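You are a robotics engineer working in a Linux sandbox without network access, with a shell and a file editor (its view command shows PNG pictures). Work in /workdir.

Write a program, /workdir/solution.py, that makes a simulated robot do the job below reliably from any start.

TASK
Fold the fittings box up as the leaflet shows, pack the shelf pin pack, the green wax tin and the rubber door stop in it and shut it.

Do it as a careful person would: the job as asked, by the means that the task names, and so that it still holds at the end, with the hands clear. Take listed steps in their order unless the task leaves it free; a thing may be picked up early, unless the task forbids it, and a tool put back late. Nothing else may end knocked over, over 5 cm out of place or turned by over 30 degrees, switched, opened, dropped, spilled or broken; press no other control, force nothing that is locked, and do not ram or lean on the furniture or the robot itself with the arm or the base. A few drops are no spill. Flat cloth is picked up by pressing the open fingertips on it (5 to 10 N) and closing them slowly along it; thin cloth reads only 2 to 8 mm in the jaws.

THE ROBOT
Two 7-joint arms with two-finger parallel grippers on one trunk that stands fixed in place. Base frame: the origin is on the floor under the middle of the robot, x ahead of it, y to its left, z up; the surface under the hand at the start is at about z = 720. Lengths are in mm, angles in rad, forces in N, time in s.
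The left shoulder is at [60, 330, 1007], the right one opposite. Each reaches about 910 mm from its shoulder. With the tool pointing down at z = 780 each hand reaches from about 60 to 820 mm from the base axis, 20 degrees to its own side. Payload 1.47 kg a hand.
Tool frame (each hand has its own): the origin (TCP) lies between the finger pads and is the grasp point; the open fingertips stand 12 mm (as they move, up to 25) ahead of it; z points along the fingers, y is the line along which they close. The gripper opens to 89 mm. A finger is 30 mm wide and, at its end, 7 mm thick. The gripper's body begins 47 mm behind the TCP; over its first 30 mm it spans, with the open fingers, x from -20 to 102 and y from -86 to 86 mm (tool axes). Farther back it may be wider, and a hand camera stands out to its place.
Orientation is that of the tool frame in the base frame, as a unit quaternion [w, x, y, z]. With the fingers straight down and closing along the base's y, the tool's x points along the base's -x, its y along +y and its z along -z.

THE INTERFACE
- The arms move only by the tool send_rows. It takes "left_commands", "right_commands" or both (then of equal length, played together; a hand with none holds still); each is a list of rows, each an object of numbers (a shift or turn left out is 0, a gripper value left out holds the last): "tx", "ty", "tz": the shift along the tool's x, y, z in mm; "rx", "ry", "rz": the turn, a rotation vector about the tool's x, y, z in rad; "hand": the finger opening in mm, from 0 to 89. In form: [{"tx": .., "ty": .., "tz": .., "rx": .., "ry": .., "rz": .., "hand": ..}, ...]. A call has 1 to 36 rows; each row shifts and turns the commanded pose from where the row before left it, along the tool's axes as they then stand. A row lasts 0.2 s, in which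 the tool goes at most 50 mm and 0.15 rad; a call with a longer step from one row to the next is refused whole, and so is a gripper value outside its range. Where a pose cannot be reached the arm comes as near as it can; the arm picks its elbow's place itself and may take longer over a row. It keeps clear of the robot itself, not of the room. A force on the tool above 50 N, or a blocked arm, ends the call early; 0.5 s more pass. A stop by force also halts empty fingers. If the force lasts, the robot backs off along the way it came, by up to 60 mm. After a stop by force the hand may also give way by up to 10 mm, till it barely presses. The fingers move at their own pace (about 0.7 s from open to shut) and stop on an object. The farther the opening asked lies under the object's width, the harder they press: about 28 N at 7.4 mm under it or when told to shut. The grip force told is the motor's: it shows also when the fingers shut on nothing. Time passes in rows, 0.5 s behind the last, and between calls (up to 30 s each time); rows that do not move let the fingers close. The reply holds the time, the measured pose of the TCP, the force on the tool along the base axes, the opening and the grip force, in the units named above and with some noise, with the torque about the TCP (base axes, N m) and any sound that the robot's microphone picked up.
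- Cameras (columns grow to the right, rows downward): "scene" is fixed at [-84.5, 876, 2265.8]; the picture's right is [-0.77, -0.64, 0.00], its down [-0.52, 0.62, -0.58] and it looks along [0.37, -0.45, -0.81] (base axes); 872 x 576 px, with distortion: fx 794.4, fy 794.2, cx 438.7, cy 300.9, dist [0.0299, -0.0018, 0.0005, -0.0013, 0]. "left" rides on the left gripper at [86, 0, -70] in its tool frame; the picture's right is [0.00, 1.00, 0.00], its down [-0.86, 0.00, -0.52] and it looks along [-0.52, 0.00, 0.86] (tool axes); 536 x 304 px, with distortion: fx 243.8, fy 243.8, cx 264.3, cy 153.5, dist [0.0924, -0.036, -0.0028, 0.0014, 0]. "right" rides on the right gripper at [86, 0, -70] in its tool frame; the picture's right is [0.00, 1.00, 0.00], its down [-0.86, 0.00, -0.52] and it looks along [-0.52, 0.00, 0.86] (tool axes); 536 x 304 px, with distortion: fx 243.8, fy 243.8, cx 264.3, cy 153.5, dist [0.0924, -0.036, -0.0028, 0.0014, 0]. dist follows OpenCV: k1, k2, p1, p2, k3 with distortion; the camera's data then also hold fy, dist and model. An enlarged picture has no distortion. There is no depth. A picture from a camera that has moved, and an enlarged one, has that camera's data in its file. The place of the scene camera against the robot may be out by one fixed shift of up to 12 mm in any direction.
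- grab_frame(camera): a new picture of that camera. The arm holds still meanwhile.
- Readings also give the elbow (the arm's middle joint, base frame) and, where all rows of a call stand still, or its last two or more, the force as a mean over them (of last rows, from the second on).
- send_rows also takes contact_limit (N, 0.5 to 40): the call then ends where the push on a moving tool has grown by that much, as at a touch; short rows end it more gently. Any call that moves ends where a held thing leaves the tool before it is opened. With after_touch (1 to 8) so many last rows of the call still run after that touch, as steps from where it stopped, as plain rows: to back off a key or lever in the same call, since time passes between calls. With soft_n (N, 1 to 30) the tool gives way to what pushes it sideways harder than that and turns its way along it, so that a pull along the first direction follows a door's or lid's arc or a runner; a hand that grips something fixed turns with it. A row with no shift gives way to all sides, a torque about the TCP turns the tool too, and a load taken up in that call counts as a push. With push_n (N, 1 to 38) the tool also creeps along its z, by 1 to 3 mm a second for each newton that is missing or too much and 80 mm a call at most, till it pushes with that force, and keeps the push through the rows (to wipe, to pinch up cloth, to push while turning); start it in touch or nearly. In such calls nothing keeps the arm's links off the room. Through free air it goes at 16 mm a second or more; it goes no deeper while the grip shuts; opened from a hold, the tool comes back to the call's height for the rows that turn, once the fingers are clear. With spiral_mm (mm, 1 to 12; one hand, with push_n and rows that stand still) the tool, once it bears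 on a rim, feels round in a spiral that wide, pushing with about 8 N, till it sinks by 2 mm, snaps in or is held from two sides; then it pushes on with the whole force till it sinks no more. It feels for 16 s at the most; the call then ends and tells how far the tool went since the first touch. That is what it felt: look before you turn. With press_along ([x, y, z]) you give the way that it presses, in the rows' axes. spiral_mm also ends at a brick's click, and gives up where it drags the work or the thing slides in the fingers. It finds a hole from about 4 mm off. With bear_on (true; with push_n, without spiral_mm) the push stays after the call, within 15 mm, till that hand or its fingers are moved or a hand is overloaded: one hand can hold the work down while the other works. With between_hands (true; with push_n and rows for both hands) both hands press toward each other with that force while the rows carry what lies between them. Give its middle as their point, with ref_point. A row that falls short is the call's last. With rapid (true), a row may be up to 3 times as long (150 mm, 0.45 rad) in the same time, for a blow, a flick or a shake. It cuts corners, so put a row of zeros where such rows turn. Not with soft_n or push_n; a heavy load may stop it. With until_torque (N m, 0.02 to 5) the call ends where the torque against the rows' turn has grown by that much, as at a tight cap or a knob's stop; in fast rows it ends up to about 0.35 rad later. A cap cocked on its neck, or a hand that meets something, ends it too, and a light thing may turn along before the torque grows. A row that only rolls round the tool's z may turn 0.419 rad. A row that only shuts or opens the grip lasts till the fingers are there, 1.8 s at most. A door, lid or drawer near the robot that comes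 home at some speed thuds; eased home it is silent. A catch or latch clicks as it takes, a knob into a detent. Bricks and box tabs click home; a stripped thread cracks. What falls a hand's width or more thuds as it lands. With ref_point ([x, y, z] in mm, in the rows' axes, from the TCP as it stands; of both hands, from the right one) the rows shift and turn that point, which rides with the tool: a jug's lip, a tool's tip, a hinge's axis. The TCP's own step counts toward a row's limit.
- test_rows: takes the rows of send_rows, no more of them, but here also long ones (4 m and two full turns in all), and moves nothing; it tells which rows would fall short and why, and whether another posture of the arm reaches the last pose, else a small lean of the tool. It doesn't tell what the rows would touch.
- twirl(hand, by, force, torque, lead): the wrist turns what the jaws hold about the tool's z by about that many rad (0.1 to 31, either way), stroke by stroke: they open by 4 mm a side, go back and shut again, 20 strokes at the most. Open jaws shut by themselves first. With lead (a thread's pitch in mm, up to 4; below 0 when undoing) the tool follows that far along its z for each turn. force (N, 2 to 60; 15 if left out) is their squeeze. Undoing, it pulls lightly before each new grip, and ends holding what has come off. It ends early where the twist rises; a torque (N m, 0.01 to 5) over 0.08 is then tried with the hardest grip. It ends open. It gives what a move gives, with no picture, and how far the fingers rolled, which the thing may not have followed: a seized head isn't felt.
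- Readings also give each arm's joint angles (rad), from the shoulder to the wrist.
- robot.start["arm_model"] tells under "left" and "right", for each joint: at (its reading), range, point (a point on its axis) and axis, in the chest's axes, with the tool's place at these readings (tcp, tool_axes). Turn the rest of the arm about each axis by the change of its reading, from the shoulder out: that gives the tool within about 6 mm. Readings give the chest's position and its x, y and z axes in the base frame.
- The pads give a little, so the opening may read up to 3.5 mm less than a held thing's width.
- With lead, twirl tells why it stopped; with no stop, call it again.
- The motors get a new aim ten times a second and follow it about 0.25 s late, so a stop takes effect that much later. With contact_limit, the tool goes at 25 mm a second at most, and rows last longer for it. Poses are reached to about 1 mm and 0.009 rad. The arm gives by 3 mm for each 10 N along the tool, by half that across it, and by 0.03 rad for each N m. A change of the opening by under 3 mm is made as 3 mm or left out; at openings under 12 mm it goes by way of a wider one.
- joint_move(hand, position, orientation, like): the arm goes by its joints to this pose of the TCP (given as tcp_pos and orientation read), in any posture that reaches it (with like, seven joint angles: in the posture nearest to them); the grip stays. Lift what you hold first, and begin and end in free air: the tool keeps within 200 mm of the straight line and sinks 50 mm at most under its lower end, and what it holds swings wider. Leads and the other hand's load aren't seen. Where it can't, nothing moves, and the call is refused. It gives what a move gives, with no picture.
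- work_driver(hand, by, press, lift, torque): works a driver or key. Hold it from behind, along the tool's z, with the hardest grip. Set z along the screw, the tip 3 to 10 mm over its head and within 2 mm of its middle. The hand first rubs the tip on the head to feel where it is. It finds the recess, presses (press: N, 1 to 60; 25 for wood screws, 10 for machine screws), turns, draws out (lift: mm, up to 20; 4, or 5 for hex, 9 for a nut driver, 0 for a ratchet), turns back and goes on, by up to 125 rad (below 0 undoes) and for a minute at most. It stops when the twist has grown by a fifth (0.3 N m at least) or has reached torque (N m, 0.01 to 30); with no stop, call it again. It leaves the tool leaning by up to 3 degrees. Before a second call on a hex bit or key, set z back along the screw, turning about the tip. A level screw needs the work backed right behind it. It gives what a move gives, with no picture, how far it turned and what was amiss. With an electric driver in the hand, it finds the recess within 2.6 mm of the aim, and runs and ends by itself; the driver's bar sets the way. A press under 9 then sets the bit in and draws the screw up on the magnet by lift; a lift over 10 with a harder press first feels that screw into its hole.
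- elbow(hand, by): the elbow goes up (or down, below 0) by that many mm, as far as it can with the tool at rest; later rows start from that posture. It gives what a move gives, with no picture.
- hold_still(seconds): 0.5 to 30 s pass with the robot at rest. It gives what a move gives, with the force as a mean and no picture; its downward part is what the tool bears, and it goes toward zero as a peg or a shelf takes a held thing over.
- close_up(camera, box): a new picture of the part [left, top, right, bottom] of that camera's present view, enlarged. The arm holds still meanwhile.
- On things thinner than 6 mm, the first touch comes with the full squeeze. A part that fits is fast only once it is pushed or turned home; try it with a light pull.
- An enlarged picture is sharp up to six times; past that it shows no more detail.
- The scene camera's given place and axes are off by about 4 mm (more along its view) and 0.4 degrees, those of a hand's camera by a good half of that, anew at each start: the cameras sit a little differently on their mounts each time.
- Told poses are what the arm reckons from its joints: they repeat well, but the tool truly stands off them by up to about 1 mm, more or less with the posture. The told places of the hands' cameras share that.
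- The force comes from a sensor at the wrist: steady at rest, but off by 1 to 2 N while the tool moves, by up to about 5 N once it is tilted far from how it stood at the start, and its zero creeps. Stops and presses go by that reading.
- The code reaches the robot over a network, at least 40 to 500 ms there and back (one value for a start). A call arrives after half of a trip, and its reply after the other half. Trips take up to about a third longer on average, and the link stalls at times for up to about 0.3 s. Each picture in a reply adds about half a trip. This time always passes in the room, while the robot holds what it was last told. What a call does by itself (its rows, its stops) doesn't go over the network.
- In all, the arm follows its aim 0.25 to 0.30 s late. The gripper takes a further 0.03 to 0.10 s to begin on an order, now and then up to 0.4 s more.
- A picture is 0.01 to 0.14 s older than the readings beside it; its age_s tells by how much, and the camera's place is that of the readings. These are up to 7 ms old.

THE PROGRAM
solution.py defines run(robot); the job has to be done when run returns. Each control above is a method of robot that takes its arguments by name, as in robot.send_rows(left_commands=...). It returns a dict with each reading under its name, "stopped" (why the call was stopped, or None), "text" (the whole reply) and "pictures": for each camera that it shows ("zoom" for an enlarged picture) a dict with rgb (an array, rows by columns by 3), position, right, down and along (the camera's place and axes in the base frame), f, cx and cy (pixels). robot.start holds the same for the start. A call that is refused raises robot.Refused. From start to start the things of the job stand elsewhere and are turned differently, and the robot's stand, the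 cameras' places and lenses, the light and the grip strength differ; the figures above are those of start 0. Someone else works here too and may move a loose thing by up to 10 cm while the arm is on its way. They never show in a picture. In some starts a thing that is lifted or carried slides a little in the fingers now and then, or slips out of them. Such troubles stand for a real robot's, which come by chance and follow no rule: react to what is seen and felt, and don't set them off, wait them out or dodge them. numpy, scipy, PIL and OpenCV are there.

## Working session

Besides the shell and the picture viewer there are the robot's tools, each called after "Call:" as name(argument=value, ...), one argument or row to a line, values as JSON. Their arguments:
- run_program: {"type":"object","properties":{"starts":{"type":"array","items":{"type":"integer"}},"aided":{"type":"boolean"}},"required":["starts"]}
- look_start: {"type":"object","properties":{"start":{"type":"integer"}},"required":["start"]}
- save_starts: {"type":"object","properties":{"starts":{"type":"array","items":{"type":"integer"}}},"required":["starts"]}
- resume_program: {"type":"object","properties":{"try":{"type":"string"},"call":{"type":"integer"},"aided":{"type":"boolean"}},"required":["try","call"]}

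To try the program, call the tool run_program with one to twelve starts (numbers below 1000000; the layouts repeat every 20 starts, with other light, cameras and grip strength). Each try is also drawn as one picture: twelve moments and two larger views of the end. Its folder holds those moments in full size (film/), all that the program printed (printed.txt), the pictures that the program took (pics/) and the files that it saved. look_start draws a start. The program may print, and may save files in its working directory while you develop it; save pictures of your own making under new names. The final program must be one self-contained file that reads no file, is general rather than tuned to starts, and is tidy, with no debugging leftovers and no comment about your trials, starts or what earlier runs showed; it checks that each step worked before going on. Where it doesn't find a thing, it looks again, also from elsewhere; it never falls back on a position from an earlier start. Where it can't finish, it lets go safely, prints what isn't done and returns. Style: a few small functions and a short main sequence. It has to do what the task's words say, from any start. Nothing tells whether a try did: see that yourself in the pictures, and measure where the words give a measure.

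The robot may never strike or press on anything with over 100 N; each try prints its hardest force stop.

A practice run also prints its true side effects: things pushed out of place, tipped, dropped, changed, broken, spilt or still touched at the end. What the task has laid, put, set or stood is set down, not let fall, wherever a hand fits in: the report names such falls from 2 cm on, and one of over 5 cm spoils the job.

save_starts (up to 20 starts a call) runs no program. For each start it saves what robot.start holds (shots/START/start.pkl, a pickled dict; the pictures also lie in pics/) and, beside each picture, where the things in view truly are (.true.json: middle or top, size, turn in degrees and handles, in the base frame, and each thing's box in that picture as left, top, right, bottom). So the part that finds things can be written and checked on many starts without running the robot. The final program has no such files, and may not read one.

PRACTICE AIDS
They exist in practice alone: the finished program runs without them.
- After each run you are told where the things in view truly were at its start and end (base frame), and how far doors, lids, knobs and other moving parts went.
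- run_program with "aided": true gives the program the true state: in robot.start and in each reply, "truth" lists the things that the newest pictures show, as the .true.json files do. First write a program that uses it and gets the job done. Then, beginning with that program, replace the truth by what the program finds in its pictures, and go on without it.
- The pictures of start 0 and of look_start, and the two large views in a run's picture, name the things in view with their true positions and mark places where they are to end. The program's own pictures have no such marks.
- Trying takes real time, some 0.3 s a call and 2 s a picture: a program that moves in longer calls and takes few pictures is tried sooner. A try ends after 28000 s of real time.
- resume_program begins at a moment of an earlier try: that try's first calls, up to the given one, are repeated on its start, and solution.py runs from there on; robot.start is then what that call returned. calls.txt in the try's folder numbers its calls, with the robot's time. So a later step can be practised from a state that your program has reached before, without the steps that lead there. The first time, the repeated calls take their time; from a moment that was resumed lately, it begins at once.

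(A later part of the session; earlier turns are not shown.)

Call:
run_program(
  starts=[403,424,448,470,493,514,536,557,578,582,607,635],
)

```text
start 403: the program ran to its end; ended at 1108 s after 504 calls; force stops 0; side effects: none; picture: runs/095_start403/film.png
truly, at the start (base frame, mm): fittings box middle [575.0, -118.0, 721.0], turned 167.0 degrees; shelf pin pack middle [508.0, 137.0, 733.0], turned 55.0 degrees; fittings box inside top [575.0, -120.0, 723.0], turned 167.0 degrees; green wax tin middle [618.0, 196.0, 732.0], turned 175.0 degrees; rubber door stop middle [671.0, 111.0, 735.0], turned 129.0 degrees; watch cushion middle [433.0, 320.0, 737.0], turned -90.0 degrees; watch cushion middle [513.0, 320.0, 737.0], turned -90.0 degrees; watch cushion middle [593.0, 320.0, 737.0], turned -90.0 degrees; short divider middle [565.0, 390.0, 753.0], turned 0.0 degrees; fittings box right back ear middle [433.0, -187.0, 721.0], turned to 0.0 degrees (shut 90.0, open 0.0); short divider middle [565.0, 420.0, 753.0], turned 0.0 degrees; fittings box right lid wing middle [421.0, -284.0, 721.0], turned to 0.0 degrees (shut 90.0, open 0.0); fittings box right side middle [454.0, -91.0, 721.0], turned to 0.0 degrees (shut 90.0, open 0.0); short divider middle [565.0, 450.0, 753.0], turned 0.0 degrees; fittings box back wall middle [553.0, -215.0, 721.0], turned to -0.0 degrees (shut 90.0, open 0.0); ring pad middle [673.0, 320.0, 735.0], turned -90.0 degrees
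truly, at the end (base frame, mm): fittings box middle [544.0, -20.0, 721.0], turned 180.0 degrees; shelf pin pack middle [586.0, -17.0, 736.0], turned 91.0 degrees; green wax tin middle [501.0, 8.0, 735.0], turned 174.0 degrees; rubber door stop middle [500.0, -45.0, 738.0], turned 135.0 degrees; watch cushion middle [433.0, 320.0, 737.0], turned -90.0 degrees; watch cushion middle [513.0, 320.0, 737.0], turned -90.0 degrees; fittings box wall top middle [544.0, 54.0, 766.0], turned to 91.7 degrees (shut 90.0, open 0.0); fittings box front wall middle [544.0, 57.0, 744.0], turned to 89.4 degrees (shut 90.0, open 0.0); fittings box inner wall middle [544.0, 50.0, 744.0], turned to 87.3 degrees (shut 90.0, open 0.0); watch cushion middle [593.0, 320.0, 737.0], turned -90.0 degrees; short divider middle [565.0, 390.0, 753.0], turned 0.0 degrees; fittings box lid middle [544.0, -27.0, 764.0], turned to 94.3 degrees (shut 90.0, open 0.0); short divider middle [565.0, 420.0, 753.0], turned 0.0 degrees; ring pad middle [673.0, 320.0, 735.0], turned -90.0 degrees; short divider middle [565.0, 450.0, 753.0], turned 0.0 degrees; fittings box left side middle [645.0, -20.0, 744.0], turned to 91.3 degrees (shut 90.0, open 0.0)
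truly, parts that move: fittings box right back ear turns from 90 (shut) to 0 (open) degrees: 0 at the start, -78.9 to 168.8 on the way, 89.4 at the end; fittings box right lid wing turns from 90 (shut) to 0 (open) degrees: 0 at the start, 0 to 172 on the way, 89.5 at the end; fittings box right side turns from 90 (shut) to 0 (open) degrees: 0 at the start, 0 to 161.1 on the way, 91 at the end; fittings box back wall turns from 90 (shut) to 0 (open) degrees: -0 at the start, -0.2 to 90.6 on the way, 87.3 at the end; fittings box right front ear turns from 90 (shut) to 0 (open) degrees: -0 at the start, -78.9 to 169.6 on the way, 89.6 at the end; fittings box inner wall turns from 90 (shut) to 0 (open) degrees: 0 at the start, 0 to 108.4 on the way, 87.3 at the end; fittings box wall top turns from 90 (shut) to 0 (open) degrees: -0 at the start, -0.2 to 96.1 on the way, 91.7 at the end; fittings box front wall turns from 90 (shut) to 0 (open) degrees: -0 at the start, -0.6 to 90.4 on the way, 89.4 at the end
The box is folded, packed and shut.

start 424: the program ran to its end; ended at 1124 s after 496 calls; force stops 0; side effects: none; picture: runs/095_start424/film.png
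truly, at the start (base frame, mm): fittings box middle [555.0, -185.0, 722.0], turned 179.0 degrees; shelf pin pack middle [597.0, 177.0, 733.0], turned 134.0 degrees; fittings box inside top [555.0, -187.0, 723.0], turned 179.0 degrees; green wax tin middle [422.0, 172.0, 732.0], turned -60.0 degrees; rubber door stop middle [457.0, 62.0, 735.0], turned 137.0 degrees; fittings box right side middle [431.0, -183.0, 722.0], turned to -0.0 degrees (shut 90.0, open 0.0); fittings box right front ear middle [433.0, -81.0, 722.0], turned to -0.0 degrees (shut 90.0, open 0.0); fittings box right back ear middle [430.0, -282.0, 722.0], turned to 0.0 degrees (shut 90.0, open 0.0); fittings box front wall middle [557.0, -86.0, 722.0], turned to -0.0 degrees (shut 90.0, open 0.0); watch cushion middle [433.0, 320.0, 737.0], turned -90.0 degrees; fittings box wall top middle [558.0, -60.0, 722.0], turned to 0.0 degrees (shut 90.0, open 0.0); fittings box back wall middle [554.0, -284.0, 722.0], turned to -0.1 degrees (shut 90.0, open 0.0); watch cushion middle [513.0, 320.0, 737.0], turned -90.0 degrees; fittings box inner wall middle [558.0, -35.0, 722.0], turned to 0.0 degrees (shut 90.0, open 0.0); fittings box right lid wing middle [438.0, -379.0, 721.0], turned to 0.0 degrees (shut 90.0, open 0.0); watch cushion middle [593.0, 320.0, 737.0], turned -90.0 degrees
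truly, at the end (base frame, mm): fittings box middle [543.0, -17.0, 721.0], turned 180.0 degrees; shelf pin pack middle [586.0, -15.0, 736.0], turned 90.0 degrees; fittings box inside top [543.0, -19.0, 723.0], turned 180.0 degrees; green wax tin middle [501.0, 11.0, 735.0], turned -111.0 degrees; rubber door stop middle [501.0, -45.0, 738.0], turned 112.0 degrees; watch cushion middle [433.0, 320.0, 737.0], turned -90.0 degrees; fittings box wall top middle [543.0, 57.0, 767.0], turned to 87.4 degrees (shut 90.0, open 0.0); watch cushion middle [513.0, 320.0, 737.0], turned -90.0 degrees; fittings box front wall middle [543.0, 60.0, 744.0], turned to 89.4 degrees (shut 90.0, open 0.0); fittings box inner wall middle [543.0, 53.0, 745.0], turned to 91.7 degrees (shut 90.0, open 0.0); fittings box lid flap middle [543.0, 48.0, 745.0], turned to 85.7 degrees (shut 90.0, open 0.0); watch cushion middle [593.0, 320.0, 737.0], turned -90.0 degrees; short divider middle [565.0, 390.0, 753.0], turned 0.0 degrees; fittings box right side middle [442.0, -17.0, 744.0], turned to 91.3 degrees (shut 90.0, open 0.0); fittings box right lid wing middle [446.0, -21.0, 748.0], turned to 89.7 degrees (shut 90.0, open 0.0); fittings box left front ear middle [616.0, 57.0, 743.0], turned to 89.6 degrees (shut 90.0, open 0.0)
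truly, parts that move: fittings box right side turns from 90 (shut) to 0 (open) degrees: -0 at the start, -0 to 161.2 on the way, 91.3 at the end; fittings box right front ear turns from 90 (shut) to 0 (open) degrees: -0 at the start, -78.9 to 167.9 on the way, 89.6 at the end; fittings box right back ear turns from 90 (shut) to 0 (open) degrees: 0 at the start, -78.9 to 168.8 on the way, 89.4 at the end; fittings box front wall turns from 90 (shut) to 0 (open) degrees: -0 at the start, -0.6 to 90.6 on the way, 89.4 at the end; fittings box wall top turns from 90 (shut) to 0 (open) degrees: 0 at the start, -0.2 to 89.4 on the way, 87.4 at the end; fittings box back wall turns from 90 (shut) to 0 (open) degrees: -0.1 at the start, -0.5 to 90.6 on the way, 87.3 at the end; fittings box inner wall turns from 90 (shut) to 0 (open) degrees: 0 at the start, 0 to 114.9 on the way, 91.7 at the end; fittings box right lid wing turns from 90 (shut) to 0 (open) degrees: 0 at the start, 0 to 172 on the way, 89.7 at the end
The box is folded, packed and shut.

start 448: the program ran to its end; ended at 1040 s after 479 calls; force stops 0; side effects: none; picture: runs/095_start448/film.png
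truly, at the start (base frame, mm): fittings box middle [563.0, -130.0, 722.0], turned -172.0 degrees; shelf pin pack middle [653.0, 256.0, 733.0], turned 158.0 degrees; fittings box inside top [564.0, -132.0, 723.0], turned -172.0 degrees; green wax tin middle [443.0, 236.0, 732.0], turned -152.0 degrees; rubber door stop middle [737.0, 77.0, 735.0], turned -144.0 degrees; fittings box right side middle [441.0, -148.0, 722.0], turned to -0.0 degrees (shut 90.0, open 0.0); fittings box right back ear middle [455.0, -245.0, 722.0], turned to 0.0 degrees (shut 90.0, open 0.0); fittings box right front ear middle [426.0, -47.0, 722.0], turned to -0.0 degrees (shut 90.0, open 0.0); fittings box inner wall middle [542.0, 19.0, 722.0], turned to 0.0 degrees (shut 90.0, open 0.0); fittings box back wall middle [578.0, -228.0, 722.0], turned to -0.1 degrees (shut 90.0, open 0.0); fittings box front wall middle [549.0, -32.0, 722.0], turned to -0.0 degrees (shut 90.0, open 0.0); fittings box wall top middle [546.0, -6.0, 722.0], turned to 0.0 degrees (shut 90.0, open 0.0); fittings box right lid wing middle [479.0, -341.0, 721.0], turned to 0.0 degrees (shut 90.0, open 0.0); watch cushion middle [433.0, 420.0, 737.0], turned -90.0 degrees; watch cushion middle [513.0, 420.0, 737.0], turned -90.0 degrees; fittings box lid middle [591.0, -321.0, 721.0], turned to 0.1 degrees (shut 90.0, open 0.0)
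truly, at the end (base frame, mm): fittings box middle [541.0, -18.0, 721.0], turned -180.0 degrees; shelf pin pack middle [583.0, -19.0, 736.0], turned 90.0 degrees; fittings box inside top [541.0, -19.0, 723.0], turned -180.0 degrees; green wax tin middle [499.0, 9.0, 735.0], turned -168.0 degrees; rubber door stop middle [499.0, -48.0, 738.0], turned -168.0 degrees; fittings box wall top middle [540.0, 56.0, 766.0], turned to 90.7 degrees (shut 90.0, open 0.0); fittings box front wall middle [540.0, 59.0, 744.0], turned to 89.4 degrees (shut 90.0, open 0.0); fittings box inner wall middle [540.0, 52.0, 744.0], turned to 88.4 degrees (shut 90.0, open 0.0); watch cushion middle [433.0, 420.0, 737.0], turned -90.0 degrees; watch cushion middle [513.0, 420.0, 737.0], turned -90.0 degrees; watch cushion middle [593.0, 420.0, 737.0], turned -90.0 degrees; fittings box left side middle [642.0, -17.0, 744.0], turned to 90.6 degrees (shut 90.0, open 0.0); short divider middle [565.0, 490.0, 753.0], turned 0.0 degrees; fittings box back wall middle [541.0, -95.0, 744.0], turned to 87.3 degrees (shut 90.0, open 0.0); ring pad middle [673.0, 420.0, 735.0], turned -90.0 degrees; short divider middle [565.0, 520.0, 753.0], turned 0.0 degrees
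truly, parts that move: fittings box right side turns from 90 (shut) to 0 (open) degrees: -0 at the start, -0 to 161.2 on the way, 91.4 at the end; fittings box right back ear turns from 90 (shut) to 0 (open) degrees: 0 at the start, -78.9 to 167.8 on the way, 89.4 at the end; fittings box right front ear turns from 90 (shut) to 0 (open) degrees: -0 at the start, -78.9 to 168.7 on the way, 89.6 at the end; fittings box inner wall turns from 90 (shut) to 0 (open) degrees: 0 at the start, 0 to 109.4 on the way, 88.4 at the end; fittings box back wall turns from 90 (shut) to 0 (open) degrees: -0.1 at the start, -0.3 to 90.6 on the way, 87.3 at the end; fittings box front wall turns from 90 (shut) to 0 (open) degrees: -0 at the start, -0.5 to 90.5 on the way, 89.4 at the end; fittings box wall top turns from 90 (shut) to 0 (open) degrees: 0 at the start, -0.2 to 97.1 on the way, 90.7 at the end; fittings box right lid wing turns from 90 (shut) to 0 (open) degrees: 0 at the start, 0 to 172 on the way, 90.4 at the end
The box is folded, packed and shut.

start 470: the program ran to its end; ended at 1151 s after 528 calls; force stops 0; side effects: none; picture: runs/095_start470/film.png
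truly, at the start (base frame, mm): fittings box middle [585.0, -53.0, 722.0], turned -166.0 degrees; shelf pin pack middle [443.0, 193.0, 733.0], turned 151.0 degrees; fittings box inside top [586.0, -55.0, 723.0], turned -166.0 degrees; green wax tin middle [627.0, 265.0, 732.0], turned -112.0 degrees; rubber door stop middle [700.0, 134.0, 735.0], turned -113.0 degrees; fittings box right side middle [465.0, -83.0, 722.0], turned to -0.0 degrees (shut 90.0, open 0.0); fittings box right front ear middle [440.0, 16.0, 722.0], turned to -0.0 degrees (shut 90.0, open 0.0); watch cushion middle [433.0, 370.0, 737.0], turned -90.0 degrees; fittings box right back ear middle [489.0, -179.0, 722.0], turned to 0.0 degrees (shut 90.0, open 0.0); watch cushion middle [513.0, 370.0, 737.0], turned -90.0 degrees; fittings box inner wall middle [549.0, 93.0, 722.0], turned to 0.0 degrees (shut 90.0, open 0.0); fittings box front wall middle [561.0, 43.0, 722.0], turned to -0.0 degrees (shut 90.0, open 0.0); fittings box wall top middle [555.0, 68.0, 722.0], turned to 0.0 degrees (shut 90.0, open 0.0); watch cushion middle [593.0, 370.0, 737.0], turned -90.0 degrees; fittings box back wall middle [610.0, -149.0, 722.0], turned to -0.1 degrees (shut 90.0, open 0.0); short divider middle [565.0, 440.0, 753.0], turned 0.0 degrees
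truly, at the end (base frame, mm): rubber door stop middle [500.0, -42.0, 738.0], turned -139.0 degrees; fittings box wall top middle [540.0, 61.0, 766.0], turned to 90.9 degrees (shut 90.0, open 0.0); fittings box front wall middle [540.0, 64.0, 744.0], turned to 89.4 degrees (shut 90.0, open 0.0); fittings box inner wall middle [540.0, 57.0, 744.0], turned to 88.2 degrees (shut 90.0, open 0.0); watch cushion middle [433.0, 370.0, 737.0], turned -90.0 degrees; watch cushion middle [513.0, 370.0, 737.0], turned -90.0 degrees; fittings box right side middle [439.0, -14.0, 744.0], turned to 90.7 degrees (shut 90.0, open 0.0); fittings box right lid wing middle [443.0, -18.0, 747.0], turned to 89.3 degrees (shut 90.0, open 0.0); fittings box lid middle [541.0, -20.0, 764.0], turned to 94.4 degrees (shut 90.0, open 0.0); watch cushion middle [593.0, 370.0, 737.0], turned -90.0 degrees; short divider middle [565.0, 440.0, 753.0], turned 0.0 degrees; short divider middle [565.0, 470.0, 753.0], turned 0.0 degrees; ring pad middle [673.0, 370.0, 735.0], turned -90.0 degrees; fittings box left side middle [642.0, -12.0, 744.0], turned to 90.6 degrees (shut 90.0, open 0.0); fittings box back wall middle [541.0, -90.0, 744.0], turned to 87.3 degrees (shut 90.0, open 0.0); short divider middle [565.0, 500.0, 753.0], turned 0.0 degrees
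truly, parts that move: fittings box right side turns from 90 (shut) to 0 (open) degrees: -0 at the start, -0 to 161.2 on the way, 90.7 at the end; fittings box right front ear turns from 90 (shut) to 0 (open) degrees: -0 at the start, -78.9 to 168.2 on the way, 89.6 at the end; fittings box right back ear turns from 90 (shut) to 0 (open) degrees: 0 at the start, -78.9 to 170.4 on the way, 89.4 at the end; fittings box inner wall turns from 90 (shut) to 0 (open) degrees: 0 at the start, 0 to 108.9 on the way, 88.2 at the end; fittings box front wall turns from 90 (shut) to 0 (open) degrees: -0 at the start, -0.4 to 90.6 on the way, 89.4 at the end; fittings box wall top turns from 90 (shut) to 0 (open) degrees: 0 at the start, -0.2 to 96.9 on the way, 90.9 at the end; fittings box back wall turns from 90 (shut) to 0 (open) degrees: -0.1 at the start, -0.4 to 90.6 on the way, 87.3 at the end; fittings box left front ear turns from 90 (shut) to 0 (open) degrees: -0 at the start, -78.9 to 168.1 on the way, 89.6 at the end
The box is folded, packed and shut.

start 493: the program ran to its end; ended at 1339 s after 528 calls; force stops 0; side effects: none; picture: runs/095_start493/film.png
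truly, at the start (base frame, mm): fittings box middle [526.0, -115.0, 722.0], turned -149.0 degrees; shelf pin pack middle [468.0, 147.0, 733.0], turned -16.0 degrees; fittings box inside top [527.0, -116.0, 723.0], turned -149.0 degrees; green wax tin middle [601.0, 111.0, 732.0], turned -1.0 degrees; rubber door stop middle [663.0, 174.0, 735.0], turned 178.0 degrees; watch cushion middle [433.0, 320.0, 737.0], turned -90.0 degrees; fittings box right side middle [420.0, -178.0, 722.0], turned to -0.0 degrees (shut 90.0, open 0.0); watch cushion middle [513.0, 320.0, 737.0], turned -90.0 degrees; fittings box right front ear middle [368.0, -90.0, 722.0], turned to -0.0 degrees (shut 90.0, open 0.0); fittings box inner wall middle [450.0, 15.0, 722.0], turned to 0.0 degrees (shut 90.0, open 0.0); fittings box right back ear middle [470.0, -263.0, 722.0], turned to 0.0 degrees (shut 90.0, open 0.0); fittings box front wall middle [476.0, -29.0, 722.0], turned to -0.0 degrees (shut 90.0, open 0.0); fittings box wall top middle [463.0, -7.0, 722.0], turned to 0.0 degrees (shut 90.0, open 0.0); fittings box back wall middle [577.0, -200.0, 722.0], turned to -0.1 degrees (shut 90.0, open 0.0); watch cushion middle [593.0, 320.0, 737.0], turned -90.0 degrees; fittings box left front ear middle [582.0, 36.0, 722.0], turned to -0.0 degrees (shut 90.0, open 0.0)
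truly, at the end (base frame, mm): rubber door stop middle [498.0, -38.0, 738.0], turned 179.0 degrees; watch cushion middle [433.0, 320.0, 737.0], turned -90.0 degrees; fittings box wall top middle [541.0, 60.0, 766.0], turned to 91.3 degrees (shut 90.0, open 0.0); watch cushion middle [513.0, 320.0, 737.0], turned -90.0 degrees; fittings box front wall middle [541.0, 64.0, 744.0], turned to 89.4 degrees (shut 90.0, open 0.0); watch cushion middle [593.0, 320.0, 737.0], turned -90.0 degrees; short divider middle [565.0, 390.0, 753.0], turned 0.0 degrees; short divider middle [565.0, 420.0, 753.0], turned 0.0 degrees; ring pad middle [673.0, 320.0, 735.0], turned -90.0 degrees; short divider middle [565.0, 450.0, 753.0], turned 0.0 degrees; fittings box left side middle [642.0, -13.0, 744.0], turned to 90.7 degrees (shut 90.0, open 0.0); long divider middle [565.0, 480.0, 753.0], turned 0.0 degrees; long divider middle [565.0, 510.0, 753.0], turned 0.0 degrees; box leaflet middle [871.0, 131.0, 846.0], turned -89.0 degrees
truly, parts that move: fittings box right side turns from 90 (shut) to 0 (open) degrees: -0 at the start, -0 to 161.2 on the way, 91.1 at the end; fittings box right front ear turns from 90 (shut) to 0 (open) degrees: -0 at the start, -78.9 to 167.3 on the way, 89.6 at the end; fittings box inner wall turns from 90 (shut) to 0 (open) degrees: 0 at the start, 0 to 108.5 on the way, 87.8 at the end; fittings box right back ear turns from 90 (shut) to 0 (open) degrees: 0 at the start, -78.9 to 170.3 on the way, 89.4 at the end; fittings box front wall turns from 90 (shut) to 0 (open) degrees: -0 at the start, -0.2 to 90.5 on the way, 89.4 at the end; fittings box wall top turns from 90 (shut) to 0 (open) degrees: 0 at the start, -0.2 to 97.3 on the way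, 91.3 at the end; fittings box back wall turns from 90 (shut) to 0 (open) degrees: -0.1 at the start, -0.1 to 90.6 on the way, 87.2 at the end; fittings box left front ear turns from 90 (shut) to 0 (open) degrees: -0 at the start, -78.9 to 169 on the way, 89.6 at the end
The box is folded, packed and shut.

start 514: the program ran to its end; ended at 1074 s after 479 calls; force stops 0; side effects: none; picture: runs/095_start514/film.png
truly, at the start (base frame, mm): fittings box middle [567.0, -125.0, 721.0], turned 167.0 degrees; shelf pin pack middle [667.0, 194.0, 733.0], turned 146.0 degrees; fittings box inside top [567.0, -126.0, 723.0], turned 167.0 degrees; green wax tin middle [421.0, 196.0, 732.0], turned -36.0 degrees; rubber door stop middle [545.0, 135.0, 735.0], turned 40.0 degrees; fittings box right back ear middle [424.0, -192.0, 721.0], turned to 0.0 degrees (shut 90.0, open 0.0); fittings box right side middle [446.0, -96.0, 721.0], turned to 0.0 degrees (shut 90.0, open 0.0); fittings box back wall middle [544.0, -221.0, 721.0], turned to -0.0 degrees (shut 90.0, open 0.0); watch cushion middle [433.0, 320.0, 737.0], turned -90.0 degrees; fittings box right lid wing middle [411.0, -289.0, 721.0], turned to 0.0 degrees (shut 90.0, open 0.0); fittings box right front ear middle [470.0, 3.0, 721.0], turned to -0.0 degrees (shut 90.0, open 0.0); watch cushion middle [513.0, 320.0, 737.0], turned -90.0 degrees; fittings box lid middle [522.0, -313.0, 721.0], turned to 0.0 degrees (shut 90.0, open 0.0); fittings box front wall middle [590.0, -28.0, 721.0], turned to -0.0 degrees (shut 90.0, open 0.0); fittings box wall top middle [596.0, -3.0, 721.0], turned to -0.0 degrees (shut 90.0, open 0.0); watch cushion middle [593.0, 320.0, 737.0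], turned -90.0 degrees
truly, at the end (base frame, mm): fittings box middle [543.0, -19.0, 721.0], turned -180.0 degrees; shelf pin pack middle [585.0, -14.0, 736.0], turned 90.0 degrees; green wax tin middle [501.0, 13.0, 735.0], turned -90.0 degrees; rubber door stop middle [502.0, -41.0, 738.0], turned 46.0 degrees; fittings box wall top middle [543.0, 55.0, 766.0], turned to 91.4 degrees (shut 90.0, open 0.0); fittings box front wall middle [543.0, 58.0, 744.0], turned to 89.4 degrees (shut 90.0, open 0.0); fittings box inner wall middle [543.0, 51.0, 744.0], turned to 87.7 degrees (shut 90.0, open 0.0); fittings box right side middle [442.0, -20.0, 744.0], turned to 91.0 degrees (shut 90.0, open 0.0); short divider middle [565.0, 420.0, 753.0], turned 0.0 degrees; short divider middle [565.0, 450.0, 753.0], turned 0.0 degrees; fittings box left side middle [644.0, -18.0, 744.0], turned to 91.3 degrees (shut 90.0, open 0.0); long divider middle [565.0, 480.0, 753.0], turned 0.0 degrees; fittings box back wall middle [544.0, -97.0, 744.0], turned to 87.3 degrees (shut 90.0, open 0.0); long divider middle [565.0, 510.0, 753.0], turned 0.0 degrees
truly, parts that move: fittings box right back ear turns from 90 (shut) to 0 (open) degrees: 0 at the start, -78.9 to 168.9 on the way, 89.4 at the end; fittings box right side turns from 90 (shut) to 0 (open) degrees: 0 at the start, 0 to 161.2 on the way, 91 at the end; fittings box back wall turns from 90 (shut) to 0 (open) degrees: -0 at the start, -0.1 to 90.6 on the way, 87.3 at the end; fittings box right lid wing turns from 90 (shut) to 0 (open) degrees: 0 at the start, 0 to 172 on the way, 89.3 at the end; fittings box right front ear turns from 90 (shut) to 0 (open) degrees: -0 at the start, -78.9 to 169.2 on the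 way, 89.6 at the end; fittings box lid turns from 90 (shut) to 0 (open) degrees: 0 at the start, -0.8 to 93.9 on the way, 93.9 at the end; fittings box front wall turns from 90 (shut) to 0 (open) degrees: -0 at the start, -0.6 to 90.1 on the way, 89.4 at the end; fittings box wall top turns from 90 (shut) to 0 (open) degrees: -0 at the start, -0.2 to 98 on the way, 91.4 at the end
The box is folded, packed and shut.

start 536: the program ran to its end; ended at 1114 s after 488 calls; force stops 0; side effects: none; picture: runs/095_start536/film.png
truly, at the start (base frame, mm): fittings box middle [592.0, -165.0, 721.0], turned -167.0 degrees; shelf pin pack middle [422.0, 158.0, 733.0], turned 59.0 degrees; fittings box inside top [592.0, -166.0, 723.0], turned -167.0 degrees; green wax tin middle [619.0, 153.0, 732.0], turned -142.0 degrees; rubber door stop middle [621.0, 244.0, 735.0], turned -33.0 degrees; watch cushion middle [433.0, 320.0, 737.0], turned -90.0 degrees; watch cushion middle [513.0, 320.0, 737.0], turned -90.0 degrees; short divider middle [565.0, 390.0, 753.0], turned 0.0 degrees; fittings box right side middle [471.0, -192.0, 721.0], turned to 0.0 degrees (shut 90.0, open 0.0); watch cushion middle [593.0, 320.0, 737.0], turned -90.0 degrees; fittings box right front ear middle [448.0, -93.0, 721.0], turned to -0.0 degrees (shut 90.0, open 0.0); short divider middle [565.0, 420.0, 753.0], turned 0.0 degrees; fittings box right back ear middle [493.0, -289.0, 721.0], turned to 0.0 degrees (shut 90.0, open 0.0); short divider middle [565.0, 450.0, 753.0], turned 0.0 degrees; long divider middle [565.0, 480.0, 753.0], turned 0.0 degrees; fittings box front wall middle [569.0, -68.0, 721.0], turned to -0.0 degrees (shut 90.0, open 0.0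)
truly, at the end (base frame, mm): rubber door stop middle [502.0, -47.0, 738.0], turned -39.0 degrees; watch cushion middle [433.0, 320.0, 737.0], turned -90.0 degrees; watch cushion middle [513.0, 320.0, 737.0], turned -90.0 degrees; fittings box wall top middle [542.0, 55.0, 767.0], turned to 90.6 degrees (shut 90.0, open 0.0); fittings box front wall middle [542.0, 59.0, 744.0], turned to 89.3 degrees (shut 90.0, open 0.0); fittings box inner wall middle [542.0, 52.0, 744.0], turned to 88.5 degrees (shut 90.0, open 0.0); watch cushion middle [593.0, 320.0, 737.0], turned -90.0 degrees; fittings box right side middle [442.0, -19.0, 744.0], turned to 91.0 degrees (shut 90.0, open 0.0); fittings box right lid wing middle [446.0, -24.0, 748.0], turned to 90.3 degrees (shut 90.0, open 0.0); fittings box lid middle [543.0, -25.0, 765.0], turned to 94.0 degrees (shut 90.0, open 0.0); ring pad middle [673.0, 320.0, 735.0], turned -90.0 degrees; fittings box back wall middle [544.0, -96.0, 744.0], turned to 87.3 degrees (shut 90.0, open 0.0)
truly, parts that move: fittings box right side turns from 90 (shut) to 0 (open) degrees: 0 at the start, 0 to 161.3 on the way, 91 at the end; fittings box right front ear turns from 90 (shut) to 0 (open) degrees: -0 at the start, -78.9 to 168.4 on the way, 89.6 at the end; fittings box right back ear turns from 90 (shut) to 0 (open) degrees: 0 at the start, -78.9 to 170.2 on the way, 89.4 at the end; fittings box front wall turns from 90 (shut) to 0 (open) degrees: -0 at the start, -0.1 to 90.5 on the way, 89.3 at the end; fittings box inner wall turns from 90 (shut) to 0 (open) degrees: 0 at the start, 0 to 107 on the way, 88.5 at the end; fittings box wall top turns from 90 (shut) to 0 (open) degrees: -0 at the start, -0.2 to 97 on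 the way, 90.6 at the end; fittings box right lid wing turns from 90 (shut) to 0 (open) degrees: 0 at the start, 0 to 172 on the way, 90.3 at the end; fittings box lid turns from 90 (shut) to 0 (open) degrees: 0 at the start, 0 to 94 on the way, 94 at the end
The box is folded, packed and shut.

start 557: the program ran to its end; ended at 1225 s after 546 calls; force stops 0; side effects: none; picture: runs/095_start557/film.png
truly, at the start (base frame, mm): fittings box middle [563.0, -133.0, 721.0], turned -167.0 degrees; shelf pin pack middle [563.0, 200.0, 733.0], turned -165.0 degrees; fittings box inside top [564.0, -135.0, 723.0], turned -167.0 degrees; green wax tin middle [697.0, 120.0, 732.0], turned -55.0 degrees; rubber door stop middle [479.0, 115.0, 735.0], turned 164.0 degrees; watch cushion middle [513.0, 270.0, 737.0], turned -90.0 degrees; watch cushion middle [433.0, 270.0, 737.0], turned -90.0 degrees; watch cushion middle [593.0, 270.0, 737.0], turned -90.0 degrees; fittings box inner wall middle [530.0, 14.0, 721.0], turned to 0.0 degrees (shut 90.0, open 0.0); short divider middle [565.0, 340.0, 753.0], turned 0.0 degrees; fittings box wall top middle [536.0, -11.0, 721.0], turned to -0.0 degrees (shut 90.0, open 0.0); fittings box right side middle [442.0, -160.0, 721.0], turned to 0.0 degrees (shut 90.0, open 0.0); short divider middle [565.0, 370.0, 753.0], turned 0.0 degrees; fittings box front wall middle [541.0, -36.0, 721.0], turned to -0.0 degrees (shut 90.0, open 0.0); ring pad middle [673.0, 270.0, 735.0], turned -90.0 degrees; fittings box right back ear middle [464.0, -256.0, 721.0], turned to 0.0 degrees (shut 90.0, open 0.0)
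truly, at the end (base frame, mm): fittings box middle [542.0, -15.0, 721.0], turned -180.0 degrees; shelf pin pack middle [584.0, -14.0, 736.0], turned 90.0 degrees; green wax tin middle [499.0, 10.0, 735.0], turned -82.0 degrees; rubber door stop middle [500.0, -45.0, 738.0], turned 169.0 degrees; watch cushion middle [513.0, 270.0, 737.0], turned -90.0 degrees; fittings box wall top middle [542.0, 59.0, 766.0], turned to 94.0 degrees (shut 90.0, open 0.0); fittings box front wall middle [542.0, 62.0, 744.0], turned to 89.4 degrees (shut 90.0, open 0.0); watch cushion middle [593.0, 270.0, 737.0], turned -90.0 degrees; fittings box inner wall middle [542.0, 55.0, 744.0], turned to 85.1 degrees (shut 90.0, open 0.0); fittings box right side middle [440.0, -15.0, 744.0], turned to 90.5 degrees (shut 90.0, open 0.0); fittings box right lid wing middle [445.0, -19.0, 748.0], turned to 89.6 degrees (shut 90.0, open 0.0); fittings box lid middle [542.0, -22.0, 765.0], turned to 93.7 degrees (shut 90.0, open 0.0); ring pad middle [673.0, 270.0, 735.0], turned -90.0 degrees; long divider middle [565.0, 460.0, 753.0], turned 0.0 degrees; fittings box left side middle [643.0, -15.0, 744.0], turned to 90.9 degrees (shut 90.0, open 0.0); fittings box back wall middle [542.0, -93.0, 744.0], turned to 87.2 degrees (shut 90.0, open 0.0)
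truly, parts that move: fittings box inner wall turns from 90 (shut) to 0 (open) degrees: 0 at the start, 0 to 104.3 on the way, 85.1 at the end; fittings box wall top turns from 90 (shut) to 0 (open) degrees: -0 at the start, -0.2 to 97.2 on the way, 94 at the end; fittings box right side turns from 90 (shut) to 0 (open) degrees: 0 at the start, 0 to 161.3 on the way, 90.5 at the end; fittings box front wall turns from 90 (shut) to 0 (open) degrees: -0 at the start, -1.1 to 90.5 on the way, 89.4 at the end; fittings box right back ear turns from 90 (shut) to 0 (open) degrees: 0 at the start, -78.9 to 170 on the way, 89.4 at the end; fittings box right lid wing turns from 90 (shut) to 0 (open) degrees: 0 at the start, 0 to 172 on the way, 89.6 at the end; fittings box lid flap turns from 90 (shut) to 0 (open) degrees: 0 at the start, 0 to 107.6 on the way, 85.8 at the end; fittings box lid turns from 90 (shut) to 0 (open) degrees: 0 at the start, -0.9 to 93.7 on the way, 93.7 at the end
Trying to pack the shelf pin pack: stopped in row 7 (left hand): the held thing left the tool; the commanded pose is now the measured one
Trying to pack the rubber door stop: the fingers missed the rubber door stop
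The box is folded, packed and shut.

start 578: the program ran to its end; ended at 1305 s after 525 calls; force stops 0; side effects: none; picture: runs/095_start578/film.png
truly, at the start (base frame, mm): fittings box middle [608.0, -254.0, 722.0], turned -136.0 degrees; shelf pin pack middle [568.0, 54.0, 733.0], turned 164.0 degrees; fittings box inside top [609.0, -255.0, 723.0], turned -136.0 degrees; green wax tin middle [425.0, 180.0, 732.0], turned -28.0 degrees; rubber door stop middle [728.0, 185.0, 735.0], turned -152.0 degrees; fittings box right side middle [519.0, -340.0, 722.0], turned to -0.0 degrees (shut 90.0, open 0.0); fittings box right front ear middle [448.0, -267.0, 722.0], turned to -0.0 degrees (shut 90.0, open 0.0); fittings box front wall middle [539.0, -182.0, 722.0], turned to -0.0 degrees (shut 90.0, open 0.0); fittings box right back ear middle [588.0, -411.0, 722.0], turned to 0.0 degrees (shut 90.0, open 0.0); fittings box wall top middle [521.0, -164.0, 722.0], turned to 0.0 degrees (shut 90.0, open 0.0); fittings box back wall middle [677.0, -325.0, 722.0], turned to -0.1 degrees (shut 90.0, open 0.0); watch cushion middle [433.0, 270.0, 737.0], turned -90.0 degrees; fittings box inner wall middle [503.0, -146.0, 722.0], turned to 0.0 degrees (shut 90.0, open 0.0); watch cushion middle [513.0, 270.0, 737.0], turned -90.0 degrees; fittings box left side middle [697.0, -167.0, 722.0], turned to -0.0 degrees (shut 90.0, open 0.0); watch cushion middle [593.0, 270.0, 737.0], turned -90.0 degrees
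truly, at the end (base frame, mm): fittings box middle [545.0, -21.0, 721.0], turned 180.0 degrees; shelf pin pack middle [585.0, -17.0, 736.0], turned 91.0 degrees; fittings box inside top [545.0, -23.0, 723.0], turned 180.0 degrees; rubber door stop middle [500.0, -50.0, 738.0], turned 175.0 degrees; watch cushion middle [433.0, 270.0, 737.0], turned -90.0 degrees; watch cushion middle [513.0, 270.0, 737.0], turned -90.0 degrees; fittings box wall top middle [545.0, 53.0, 766.0], turned to 91.8 degrees (shut 90.0, open 0.0); watch cushion middle [593.0, 270.0, 737.0], turned -90.0 degrees; short divider middle [565.0, 340.0, 753.0], turned 0.0 degrees; fittings box front wall middle [545.0, 56.0, 744.0], turned to 89.4 degrees (shut 90.0, open 0.0); fittings box inner wall middle [545.0, 49.0, 744.0], turned to 87.3 degrees (shut 90.0, open 0.0); fittings box lid flap middle [545.0, 44.0, 745.0], turned to 85.4 degrees (shut 90.0, open 0.0); short divider middle [565.0, 370.0, 753.0], turned 0.0 degrees; fittings box right side middle [443.0, -21.0, 744.0], turned to 90.8 degrees (shut 90.0, open 0.0); fittings box right lid wing middle [447.0, -25.0, 747.0], turned to 89.4 degrees (shut 90.0, open 0.0); fittings box lid middle [545.0, -28.0, 765.0], turned to 94.2 degrees (shut 90.0, open 0.0)
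truly, parts that move: fittings box right side turns from 90 (shut) to 0 (open) degrees: -0 at the start, -0 to 161.2 on the way, 90.8 at the end; fittings box right front ear turns from 90 (shut) to 0 (open) degrees: -0 at the start, -78.9 to 170.8 on the way, 89.6 at the end; fittings box front wall turns from 90 (shut) to 0 (open) degrees: -0 at the start, -1 to 90.6 on the way, 89.4 at the end; fittings box right back ear turns from 90 (shut) to 0 (open) degrees: 0 at the start, -78.9 to 170 on the way, 89.4 at the end; fittings box wall top turns from 90 (shut) to 0 (open) degrees: 0 at the start, -0.2 to 97.3 on the way, 91.8 at the end; fittings box back wall turns from 90 (shut) to 0 (open) degrees: -0.1 at the start, -0.3 to 90.7 on the way, 87.3 at the end; fittings box inner wall turns from 90 (shut) to 0 (open) degrees: 0 at the start, 0 to 109.4 on the way, 87.3 at the end; fittings box left side turns from 90 (shut) to 0 (open) degrees: -0 at the start, -0 to 161 on the way, 91.6 at the end
The box is folded, packed and shut.

start 582: the program ran to its end; ended at 1151 s after 516 calls; force stops 0; side effects: none; picture: runs/095_start582/film.png
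truly, at the start (base frame, mm): fittings box middle [546.0, -156.0, 722.0], turned -138.0 degrees; shelf pin pack middle [526.0, 167.0, 733.0], turned -94.0 degrees; fittings box inside top [547.0, -157.0, 723.0], turned -138.0 degrees; green wax tin middle [596.0, 117.0, 732.0], turned 169.0 degrees; rubber door stop middle [706.0, 105.0, 735.0], turned 52.0 degrees; fittings box back wall middle [612.0, -230.0, 722.0], turned to -0.1 degrees (shut 90.0, open 0.0); fittings box left back ear middle [704.0, -147.0, 722.0], turned to 0.0 degrees (shut 90.0, open 0.0); fittings box left side middle [639.0, -73.0, 722.0], turned to -0.0 degrees (shut 90.0, open 0.0); fittings box lid middle [675.0, -300.0, 721.0], turned to 0.1 degrees (shut 90.0, open 0.0); fittings box right back ear middle [520.0, -312.0, 722.0], turned to 0.0 degrees (shut 90.0, open 0.0); fittings box right side middle [454.0, -239.0, 722.0], turned to -0.0 degrees (shut 90.0, open 0.0); fittings box front wall middle [480.0, -82.0, 722.0], turned to -0.0 degrees (shut 90.0, open 0.0); fittings box wall top middle [463.0, -63.0, 722.0], turned to 0.0 degrees (shut 90.0, open 0.0); fittings box left lid wing middle [762.0, -226.0, 721.0], turned to 0.0 degrees (shut 90.0, open 0.0); fittings box left front ear middle [571.0, 3.0, 722.0], turned to -0.0 degrees (shut 90.0, open 0.0); fittings box right lid wing middle [592.0, -378.0, 721.0], turned to 0.0 degrees (shut 90.0, open 0.0)
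truly, at the end (base frame, mm): fittings box middle [544.0, -12.0, 721.0], turned 180.0 degrees; shelf pin pack middle [583.0, -7.0, 736.0], turned -90.0 degrees; fittings box inside top [544.0, -13.0, 723.0], turned 180.0 degrees; green wax tin middle [500.0, 20.0, 735.0], turned 145.0 degrees; rubber door stop middle [500.0, -38.0, 738.0], turned 27.0 degrees; fittings box wall top middle [544.0, 62.0, 766.0], turned to 90.9 degrees (shut 90.0, open 0.0); watch cushion middle [513.0, 320.0, 737.0], turned -90.0 degrees; fittings box front wall middle [544.0, 65.0, 744.0], turned to 89.4 degrees (shut 90.0, open 0.0); fittings box inner wall middle [544.0, 58.0, 744.0], turned to 88.2 degrees (shut 90.0, open 0.0); fittings box lid flap middle [544.0, 53.0, 746.0], turned to 86.0 degrees (shut 90.0, open 0.0); watch cushion middle [593.0, 320.0, 737.0], turned -90.0 degrees; fittings box right side middle [443.0, -12.0, 744.0], turned to 91.0 degrees (shut 90.0, open 0.0); fittings box right lid wing middle [447.0, -16.0, 748.0], turned to 89.5 degrees (shut 90.0, open 0.0); short divider middle [565.0, 390.0, 753.0], turned 0.0 degrees; fittings box left front ear middle [616.0, 62.0, 744.0], turned to 89.6 degrees (shut 90.0, open 0.0); fittings box lid middle [544.0, -19.0, 765.0], turned to 93.6 degrees (shut 90.0, open 0.0)
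truly, parts that move: fittings box back wall turns from 90 (shut) to 0 (open) degrees: -0.1 at the start, -0.4 to 90.6 on the way, 87.2 at the end; fittings box left back ear turns from 90 (shut) to 0 (open) degrees: 0 at the start, -78.9 to 169.8 on the way, 89.4 at the end; fittings box left side turns from 90 (shut) to 0 (open) degrees: -0 at the start, -0 to 161 on the way, 91 at the end; fittings box lid turns from 90 (shut) to 0 (open) degrees: 0.1 at the start, -0.8 to 93.6 on the way, 93.6 at the end; fittings box right back ear turns from 90 (shut) to 0 (open) degrees: 0 at the start, -78.9 to 170.3 on the way, 89.4 at the end; fittings box right side turns from 90 (shut) to 0 (open) degrees: -0 at the start, -0 to 161.1 on the way, 91 at the end; fittings box front wall turns from 90 (shut) to 0 (open) degrees: -0 at the start, -0.5 to 90.5 on the way, 89.4 at the end; fittings box wall top turns from 90 (shut) to 0 (open) degrees: 0 at the start, -0.2 to 98.7 on the way, 90.9 at the end
The box is folded, packed and shut.

start 607: the program ran to its end; ended at 1338 s after 537 calls; force stops 0; side effects: none; picture: runs/095_start607/film.png
truly, at the start (base frame, mm): fittings box middle [529.0, -193.0, 721.0], turned -154.0 degrees; shelf pin pack middle [536.0, 47.0, 733.0], turned -108.0 degrees; fittings box inside top [530.0, -195.0, 723.0], turned -154.0 degrees; green wax tin middle [590.0, 141.0, 732.0], turned -83.0 degrees; rubber door stop middle [423.0, -34.0, 735.0], turned 11.0 degrees; watch cushion middle [593.0, 220.0, 737.0], turned -90.0 degrees; ring pad middle [673.0, 220.0, 735.0], turned -90.0 degrees; short divider middle [565.0, 290.0, 753.0], turned 0.0 degrees; watch cushion middle [513.0, 220.0, 737.0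], turned -90.0 degrees; short divider middle [565.0, 320.0, 753.0], turned 0.0 degrees; short divider middle [565.0, 350.0, 753.0], turned 0.0 degrees; watch cushion middle [433.0, 220.0, 737.0], turned -90.0 degrees; long divider middle [565.0, 380.0, 753.0], turned 0.0 degrees; fittings box left front ear middle [596.0, -48.0, 721.0], turned to 0.0 degrees (shut 90.0, open 0.0); fittings box right side middle [418.0, -248.0, 721.0], turned to 0.0 degrees (shut 90.0, open 0.0); fittings box right front ear middle [373.0, -156.0, 721.0], turned to 0.0 degrees (shut 90.0, open 0.0)
truly, at the end (base frame, mm): fittings box middle [543.0, -17.0, 721.0], turned 179.0 degrees; shelf pin pack middle [584.0, -14.0, 736.0], turned -91.0 degrees; green wax tin middle [501.0, 15.0, 735.0], turned -79.0 degrees; rubber door stop middle [499.0, -42.0, 738.0], turned -10.0 degrees; watch cushion middle [433.0, 220.0, 737.0], turned -90.0 degrees; watch cushion middle [513.0, 220.0, 737.0], turned -90.0 degrees; short divider middle [565.0, 290.0, 753.0], turned 0.0 degrees; fittings box wall top middle [544.0, 56.0, 766.0], turned to 91.4 degrees (shut 90.0, open 0.0); watch cushion middle [593.0, 220.0, 737.0], turned -90.0 degrees; short divider middle [565.0, 320.0, 753.0], turned 0.0 degrees; fittings box front wall middle [544.0, 60.0, 744.0], turned to 89.4 degrees (shut 90.0, open 0.0); fittings box inner wall middle [544.0, 53.0, 744.0], turned to 87.7 degrees (shut 90.0, open 0.0); short divider middle [565.0, 350.0, 753.0], turned 0.0 degrees; long divider middle [565.0, 380.0, 753.0], turned 0.0 degrees; fittings box right side middle [442.0, -16.0, 744.0], turned to 91.2 degrees (shut 90.0, open 0.0); fittings box right lid wing middle [446.0, -21.0, 748.0], turned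 to 89.6 degrees (shut 90.0, open 0.0)
truly, parts that move: fittings box left front ear turns from 90 (shut) to 0 (open) degrees: 0 at the start, -78.9 to 168.1 on the way, 89.6 at the end; fittings box right side turns from 90 (shut) to 0 (open) degrees: 0 at the start, 0 to 161.1 on the way, 91.2 at the end; fittings box right front ear turns from 90 (shut) to 0 (open) degrees: 0 at the start, -78.9 to 172 on the way, 89.6 at the end; fittings box inner wall turns from 90 (shut) to 0 (open) degrees: 0 at the start, 0 to 108.4 on the way, 87.7 at the end; fittings box right lid wing turns from 90 (shut) to 0 (open) degrees: 0 at the start, 0 to 172 on the way, 89.6 at the end; fittings box right back ear turns from 90 (shut) to 0 (open) degrees: 0 at the start, -78.9 to 169.1 on the way, 89.4 at the end; fittings box lid turns from 90 (shut) to 0 (open) degrees: -0 at the start, -0.6 to 94 on the way, 94 at the end; fittings box back wall turns from 90 (shut) to 0 (open) degrees: -0 at the start, -0.1 to 90.6 on the way, 87.3 at the end
The box is folded, packed and shut.

start 635: the program ran to its end; ended at 1533 s after 745 calls; force stops 1, the hardest at 50 N; side effects: none; picture: runs/095_start635/film.png
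truly, at the start (base frame, mm): fittings box middle [592.0, -46.0, 722.0], turned -167.0 degrees; shelf pin pack middle [488.0, 175.0, 733.0], turned 3.0 degrees; fittings box inside top [593.0, -48.0, 723.0], turned -167.0 degrees; green wax tin middle [695.0, 179.0, 732.0], turned -108.0 degrees; rubber door stop middle [739.0, 300.0, 735.0], turned 87.0 degrees; fittings box right side middle [471.0, -75.0, 722.0], turned to -0.0 degrees (shut 90.0, open 0.0); fittings box right back ear middle [494.0, -171.0, 722.0], turned to 0.0 degrees (shut 90.0, open 0.0); fittings box right front ear middle [448.0, 24.0, 722.0], turned to -0.0 degrees (shut 90.0, open 0.0); watch cushion middle [483.0, 420.0, 737.0], turned -90.0 degrees; fittings box right lid wing middle [526.0, -263.0, 721.0], turned to 0.0 degrees (shut 90.0, open 0.0); watch cushion middle [563.0, 420.0, 737.0], turned -90.0 degrees; fittings box back wall middle [615.0, -143.0, 722.0], turned to -0.1 degrees (shut 90.0, open 0.0); fittings box inner wall middle [558.0, 100.0, 722.0], turned to 0.0 degrees (shut 90.0, open 0.0); fittings box front wall middle [569.0, 50.0, 722.0], turned to -0.0 degrees (shut 90.0, open 0.0); fittings box wall top middle [563.0, 76.0, 722.0], turned to 0.0 degrees (shut 90.0, open 0.0); fittings box lid middle [637.0, -234.0, 721.0], turned to 0.1 degrees (shut 90.0, open 0.0)
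truly, at the end (base frame, mm): fittings box middle [588.0, -18.0, 721.0], turned -180.0 degrees; shelf pin pack middle [626.0, -17.0, 736.0], turned 91.0 degrees; fittings box inside top [588.0, -19.0, 723.0], turned -180.0 degrees; green wax tin middle [544.0, 10.0, 735.0], turned -110.0 degrees; rubber door stop middle [548.0, -44.0, 743.0], turned 54.0 degrees; fittings box wall top middle [587.0, 56.0, 767.0], turned to 89.2 degrees (shut 90.0, open 0.0); fittings box front wall middle [587.0, 59.0, 744.0], turned to 89.3 degrees (shut 90.0, open 0.0); fittings box inner wall middle [587.0, 52.0, 745.0], turned to 89.9 degrees (shut 90.0, open 0.0); fittings box lid flap middle [588.0, 48.0, 745.0], turned to 85.7 degrees (shut 90.0, open 0.0); fittings box right side middle [487.0, -18.0, 744.0], turned to 90.6 degrees (shut 90.0, open 0.0); fittings box right lid wing middle [491.0, -23.0, 748.0], turned to 89.4 degrees (shut 90.0, open 0.0); watch cushion middle [483.0, 420.0, 737.0], turned -90.0 degrees; fittings box lid middle [588.0, -25.0, 765.0], turned to 93.9 degrees (shut 90.0, open 0.0); watch cushion middle [563.0, 420.0, 737.0], turned -90.0 degrees; watch cushion middle [643.0, 420.0, 737.0], turned -90.0 degrees; fittings box right back ear middle [512.0, -91.0, 744.0], turned to 89.4 degrees (shut 90.0, open 0.0)
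truly, parts that move: fittings box right side turns from 90 (shut) to 0 (open) degrees: -0 at the start, -0 to 161.2 on the way, 90.6 at the end; fittings box right back ear turns from 90 (shut) to 0 (open) degrees: 0 at the start, -78.9 to 169.2 on the way, 89.4 at the end; fittings box right front ear turns from 90 (shut) to 0 (open) degrees: -0 at the start, -78.9 to 169.7 on the way, 89.6 at the end; fittings box right lid wing turns from 90 (shut) to 0 (open) degrees: 0 at the start, 0 to 172 on the way, 89.4 at the end; fittings box back wall turns from 90 (shut) to 0 (open) degrees: -0.1 at the start, -0.3 to 90.6 on the way, 87.3 at the end; fittings box inner wall turns from 90 (shut) to 0 (open) degrees: 0 at the start, 0 to 111 on the way, 89.9 at the end; fittings box front wall turns from 90 (shut) to 0 (open) degrees: -0 at the start, -0.6 to 90.8 on the way, 89.3 at the end; fittings box wall top turns from 90 (shut) to 0 (open) degrees: 0 at the start, -0.2 to 90.8 on the way, 89.2 at the end
Trying to roll the front wall: stopped in row 7 (left hand): the force on the tool passed its limit at 50 N (the readings are from after the stop); the commanded pose is now the measured one
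Trying to pack the shelf pin pack: stopped in row 12 (left hand): the held thing left the tool; the commanded pose is now the measured one
Trying to pack the rubber door stop: stopped in row 5 (left hand): the held thing left the tool; the commanded pose is now the measured one
Trying to pack the rubber door stop: the rubber door stop is nowhere to be seen
Trying to pack the rubber door stop: the rubber door stop is nowhere to be seen
Trying to pack the rubber door stop: the rubber door stop is nowhere to be seen
Trying to pack the rubber door stop: the rubber door stop is nowhere to be seen
The box is folded, packed and shut.
```

```bash
cd /workdir; ls runs/095_start635/pics/*.png | sed 's/.*\///' | tr '\n' ' '; grep -c . runs/095_start635/calls.txt; grep -n -i "stop\|force" runs/095_start635/calls.txt | head; ls runs/095_start635
```

```text
000_left.png 000_right.png 000_scene.png 007_right.png 010_right.png 016_left.png 020_left.png 026_right.png 058_right.png 061_right.png 068_right.png 112_right.png 157_right.png 196_right.png 220_right.png 259_right.png 285_right.png 348_right.png 360_right.png 363_right.png 399_right.png 434_right.png 465_right.png 470_left.png 473_left.png 476_left.png 488_right.png 493_left.png 496_left.png 499_left.png 502_left.png 505_left.png 508_left.png 521_right.png 526_left.png 529_left.png 532_left.png 544_right.png 550_left.png 553_left.png 556_left.png 567_right.png 572_left.png 575_left.png 578_left.png 581_left.png 584_left.png 587_left.png 590_left.png 594_left.png 597_left.png 600_left.png 612_right.png 617_left.png 620_left.png 623_left.png 626_left.png 629_left.png 632_left.png 636_left.png 639_left.png 642_left.png 649_right.png 654_left.png 657_left.png 660_left.png 663_left.png 666_left.png 669_left.png 672_left.png 679_right.png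 685_left.png 688_left.png 691_left.png 694_left.png 697_left.png 700_left.png 703_left.png 706_left.png 713_right.png 718_left.png 721_left.png 724_left.png 727_left.png 730_left.png 733_left.png 736_left.png 739_left.png 743_left.png 750_right.png 755_left.png 801_right.png 806_right.png 745
calls.txt
film
film.png
pics
printed.txt
solution.py
```

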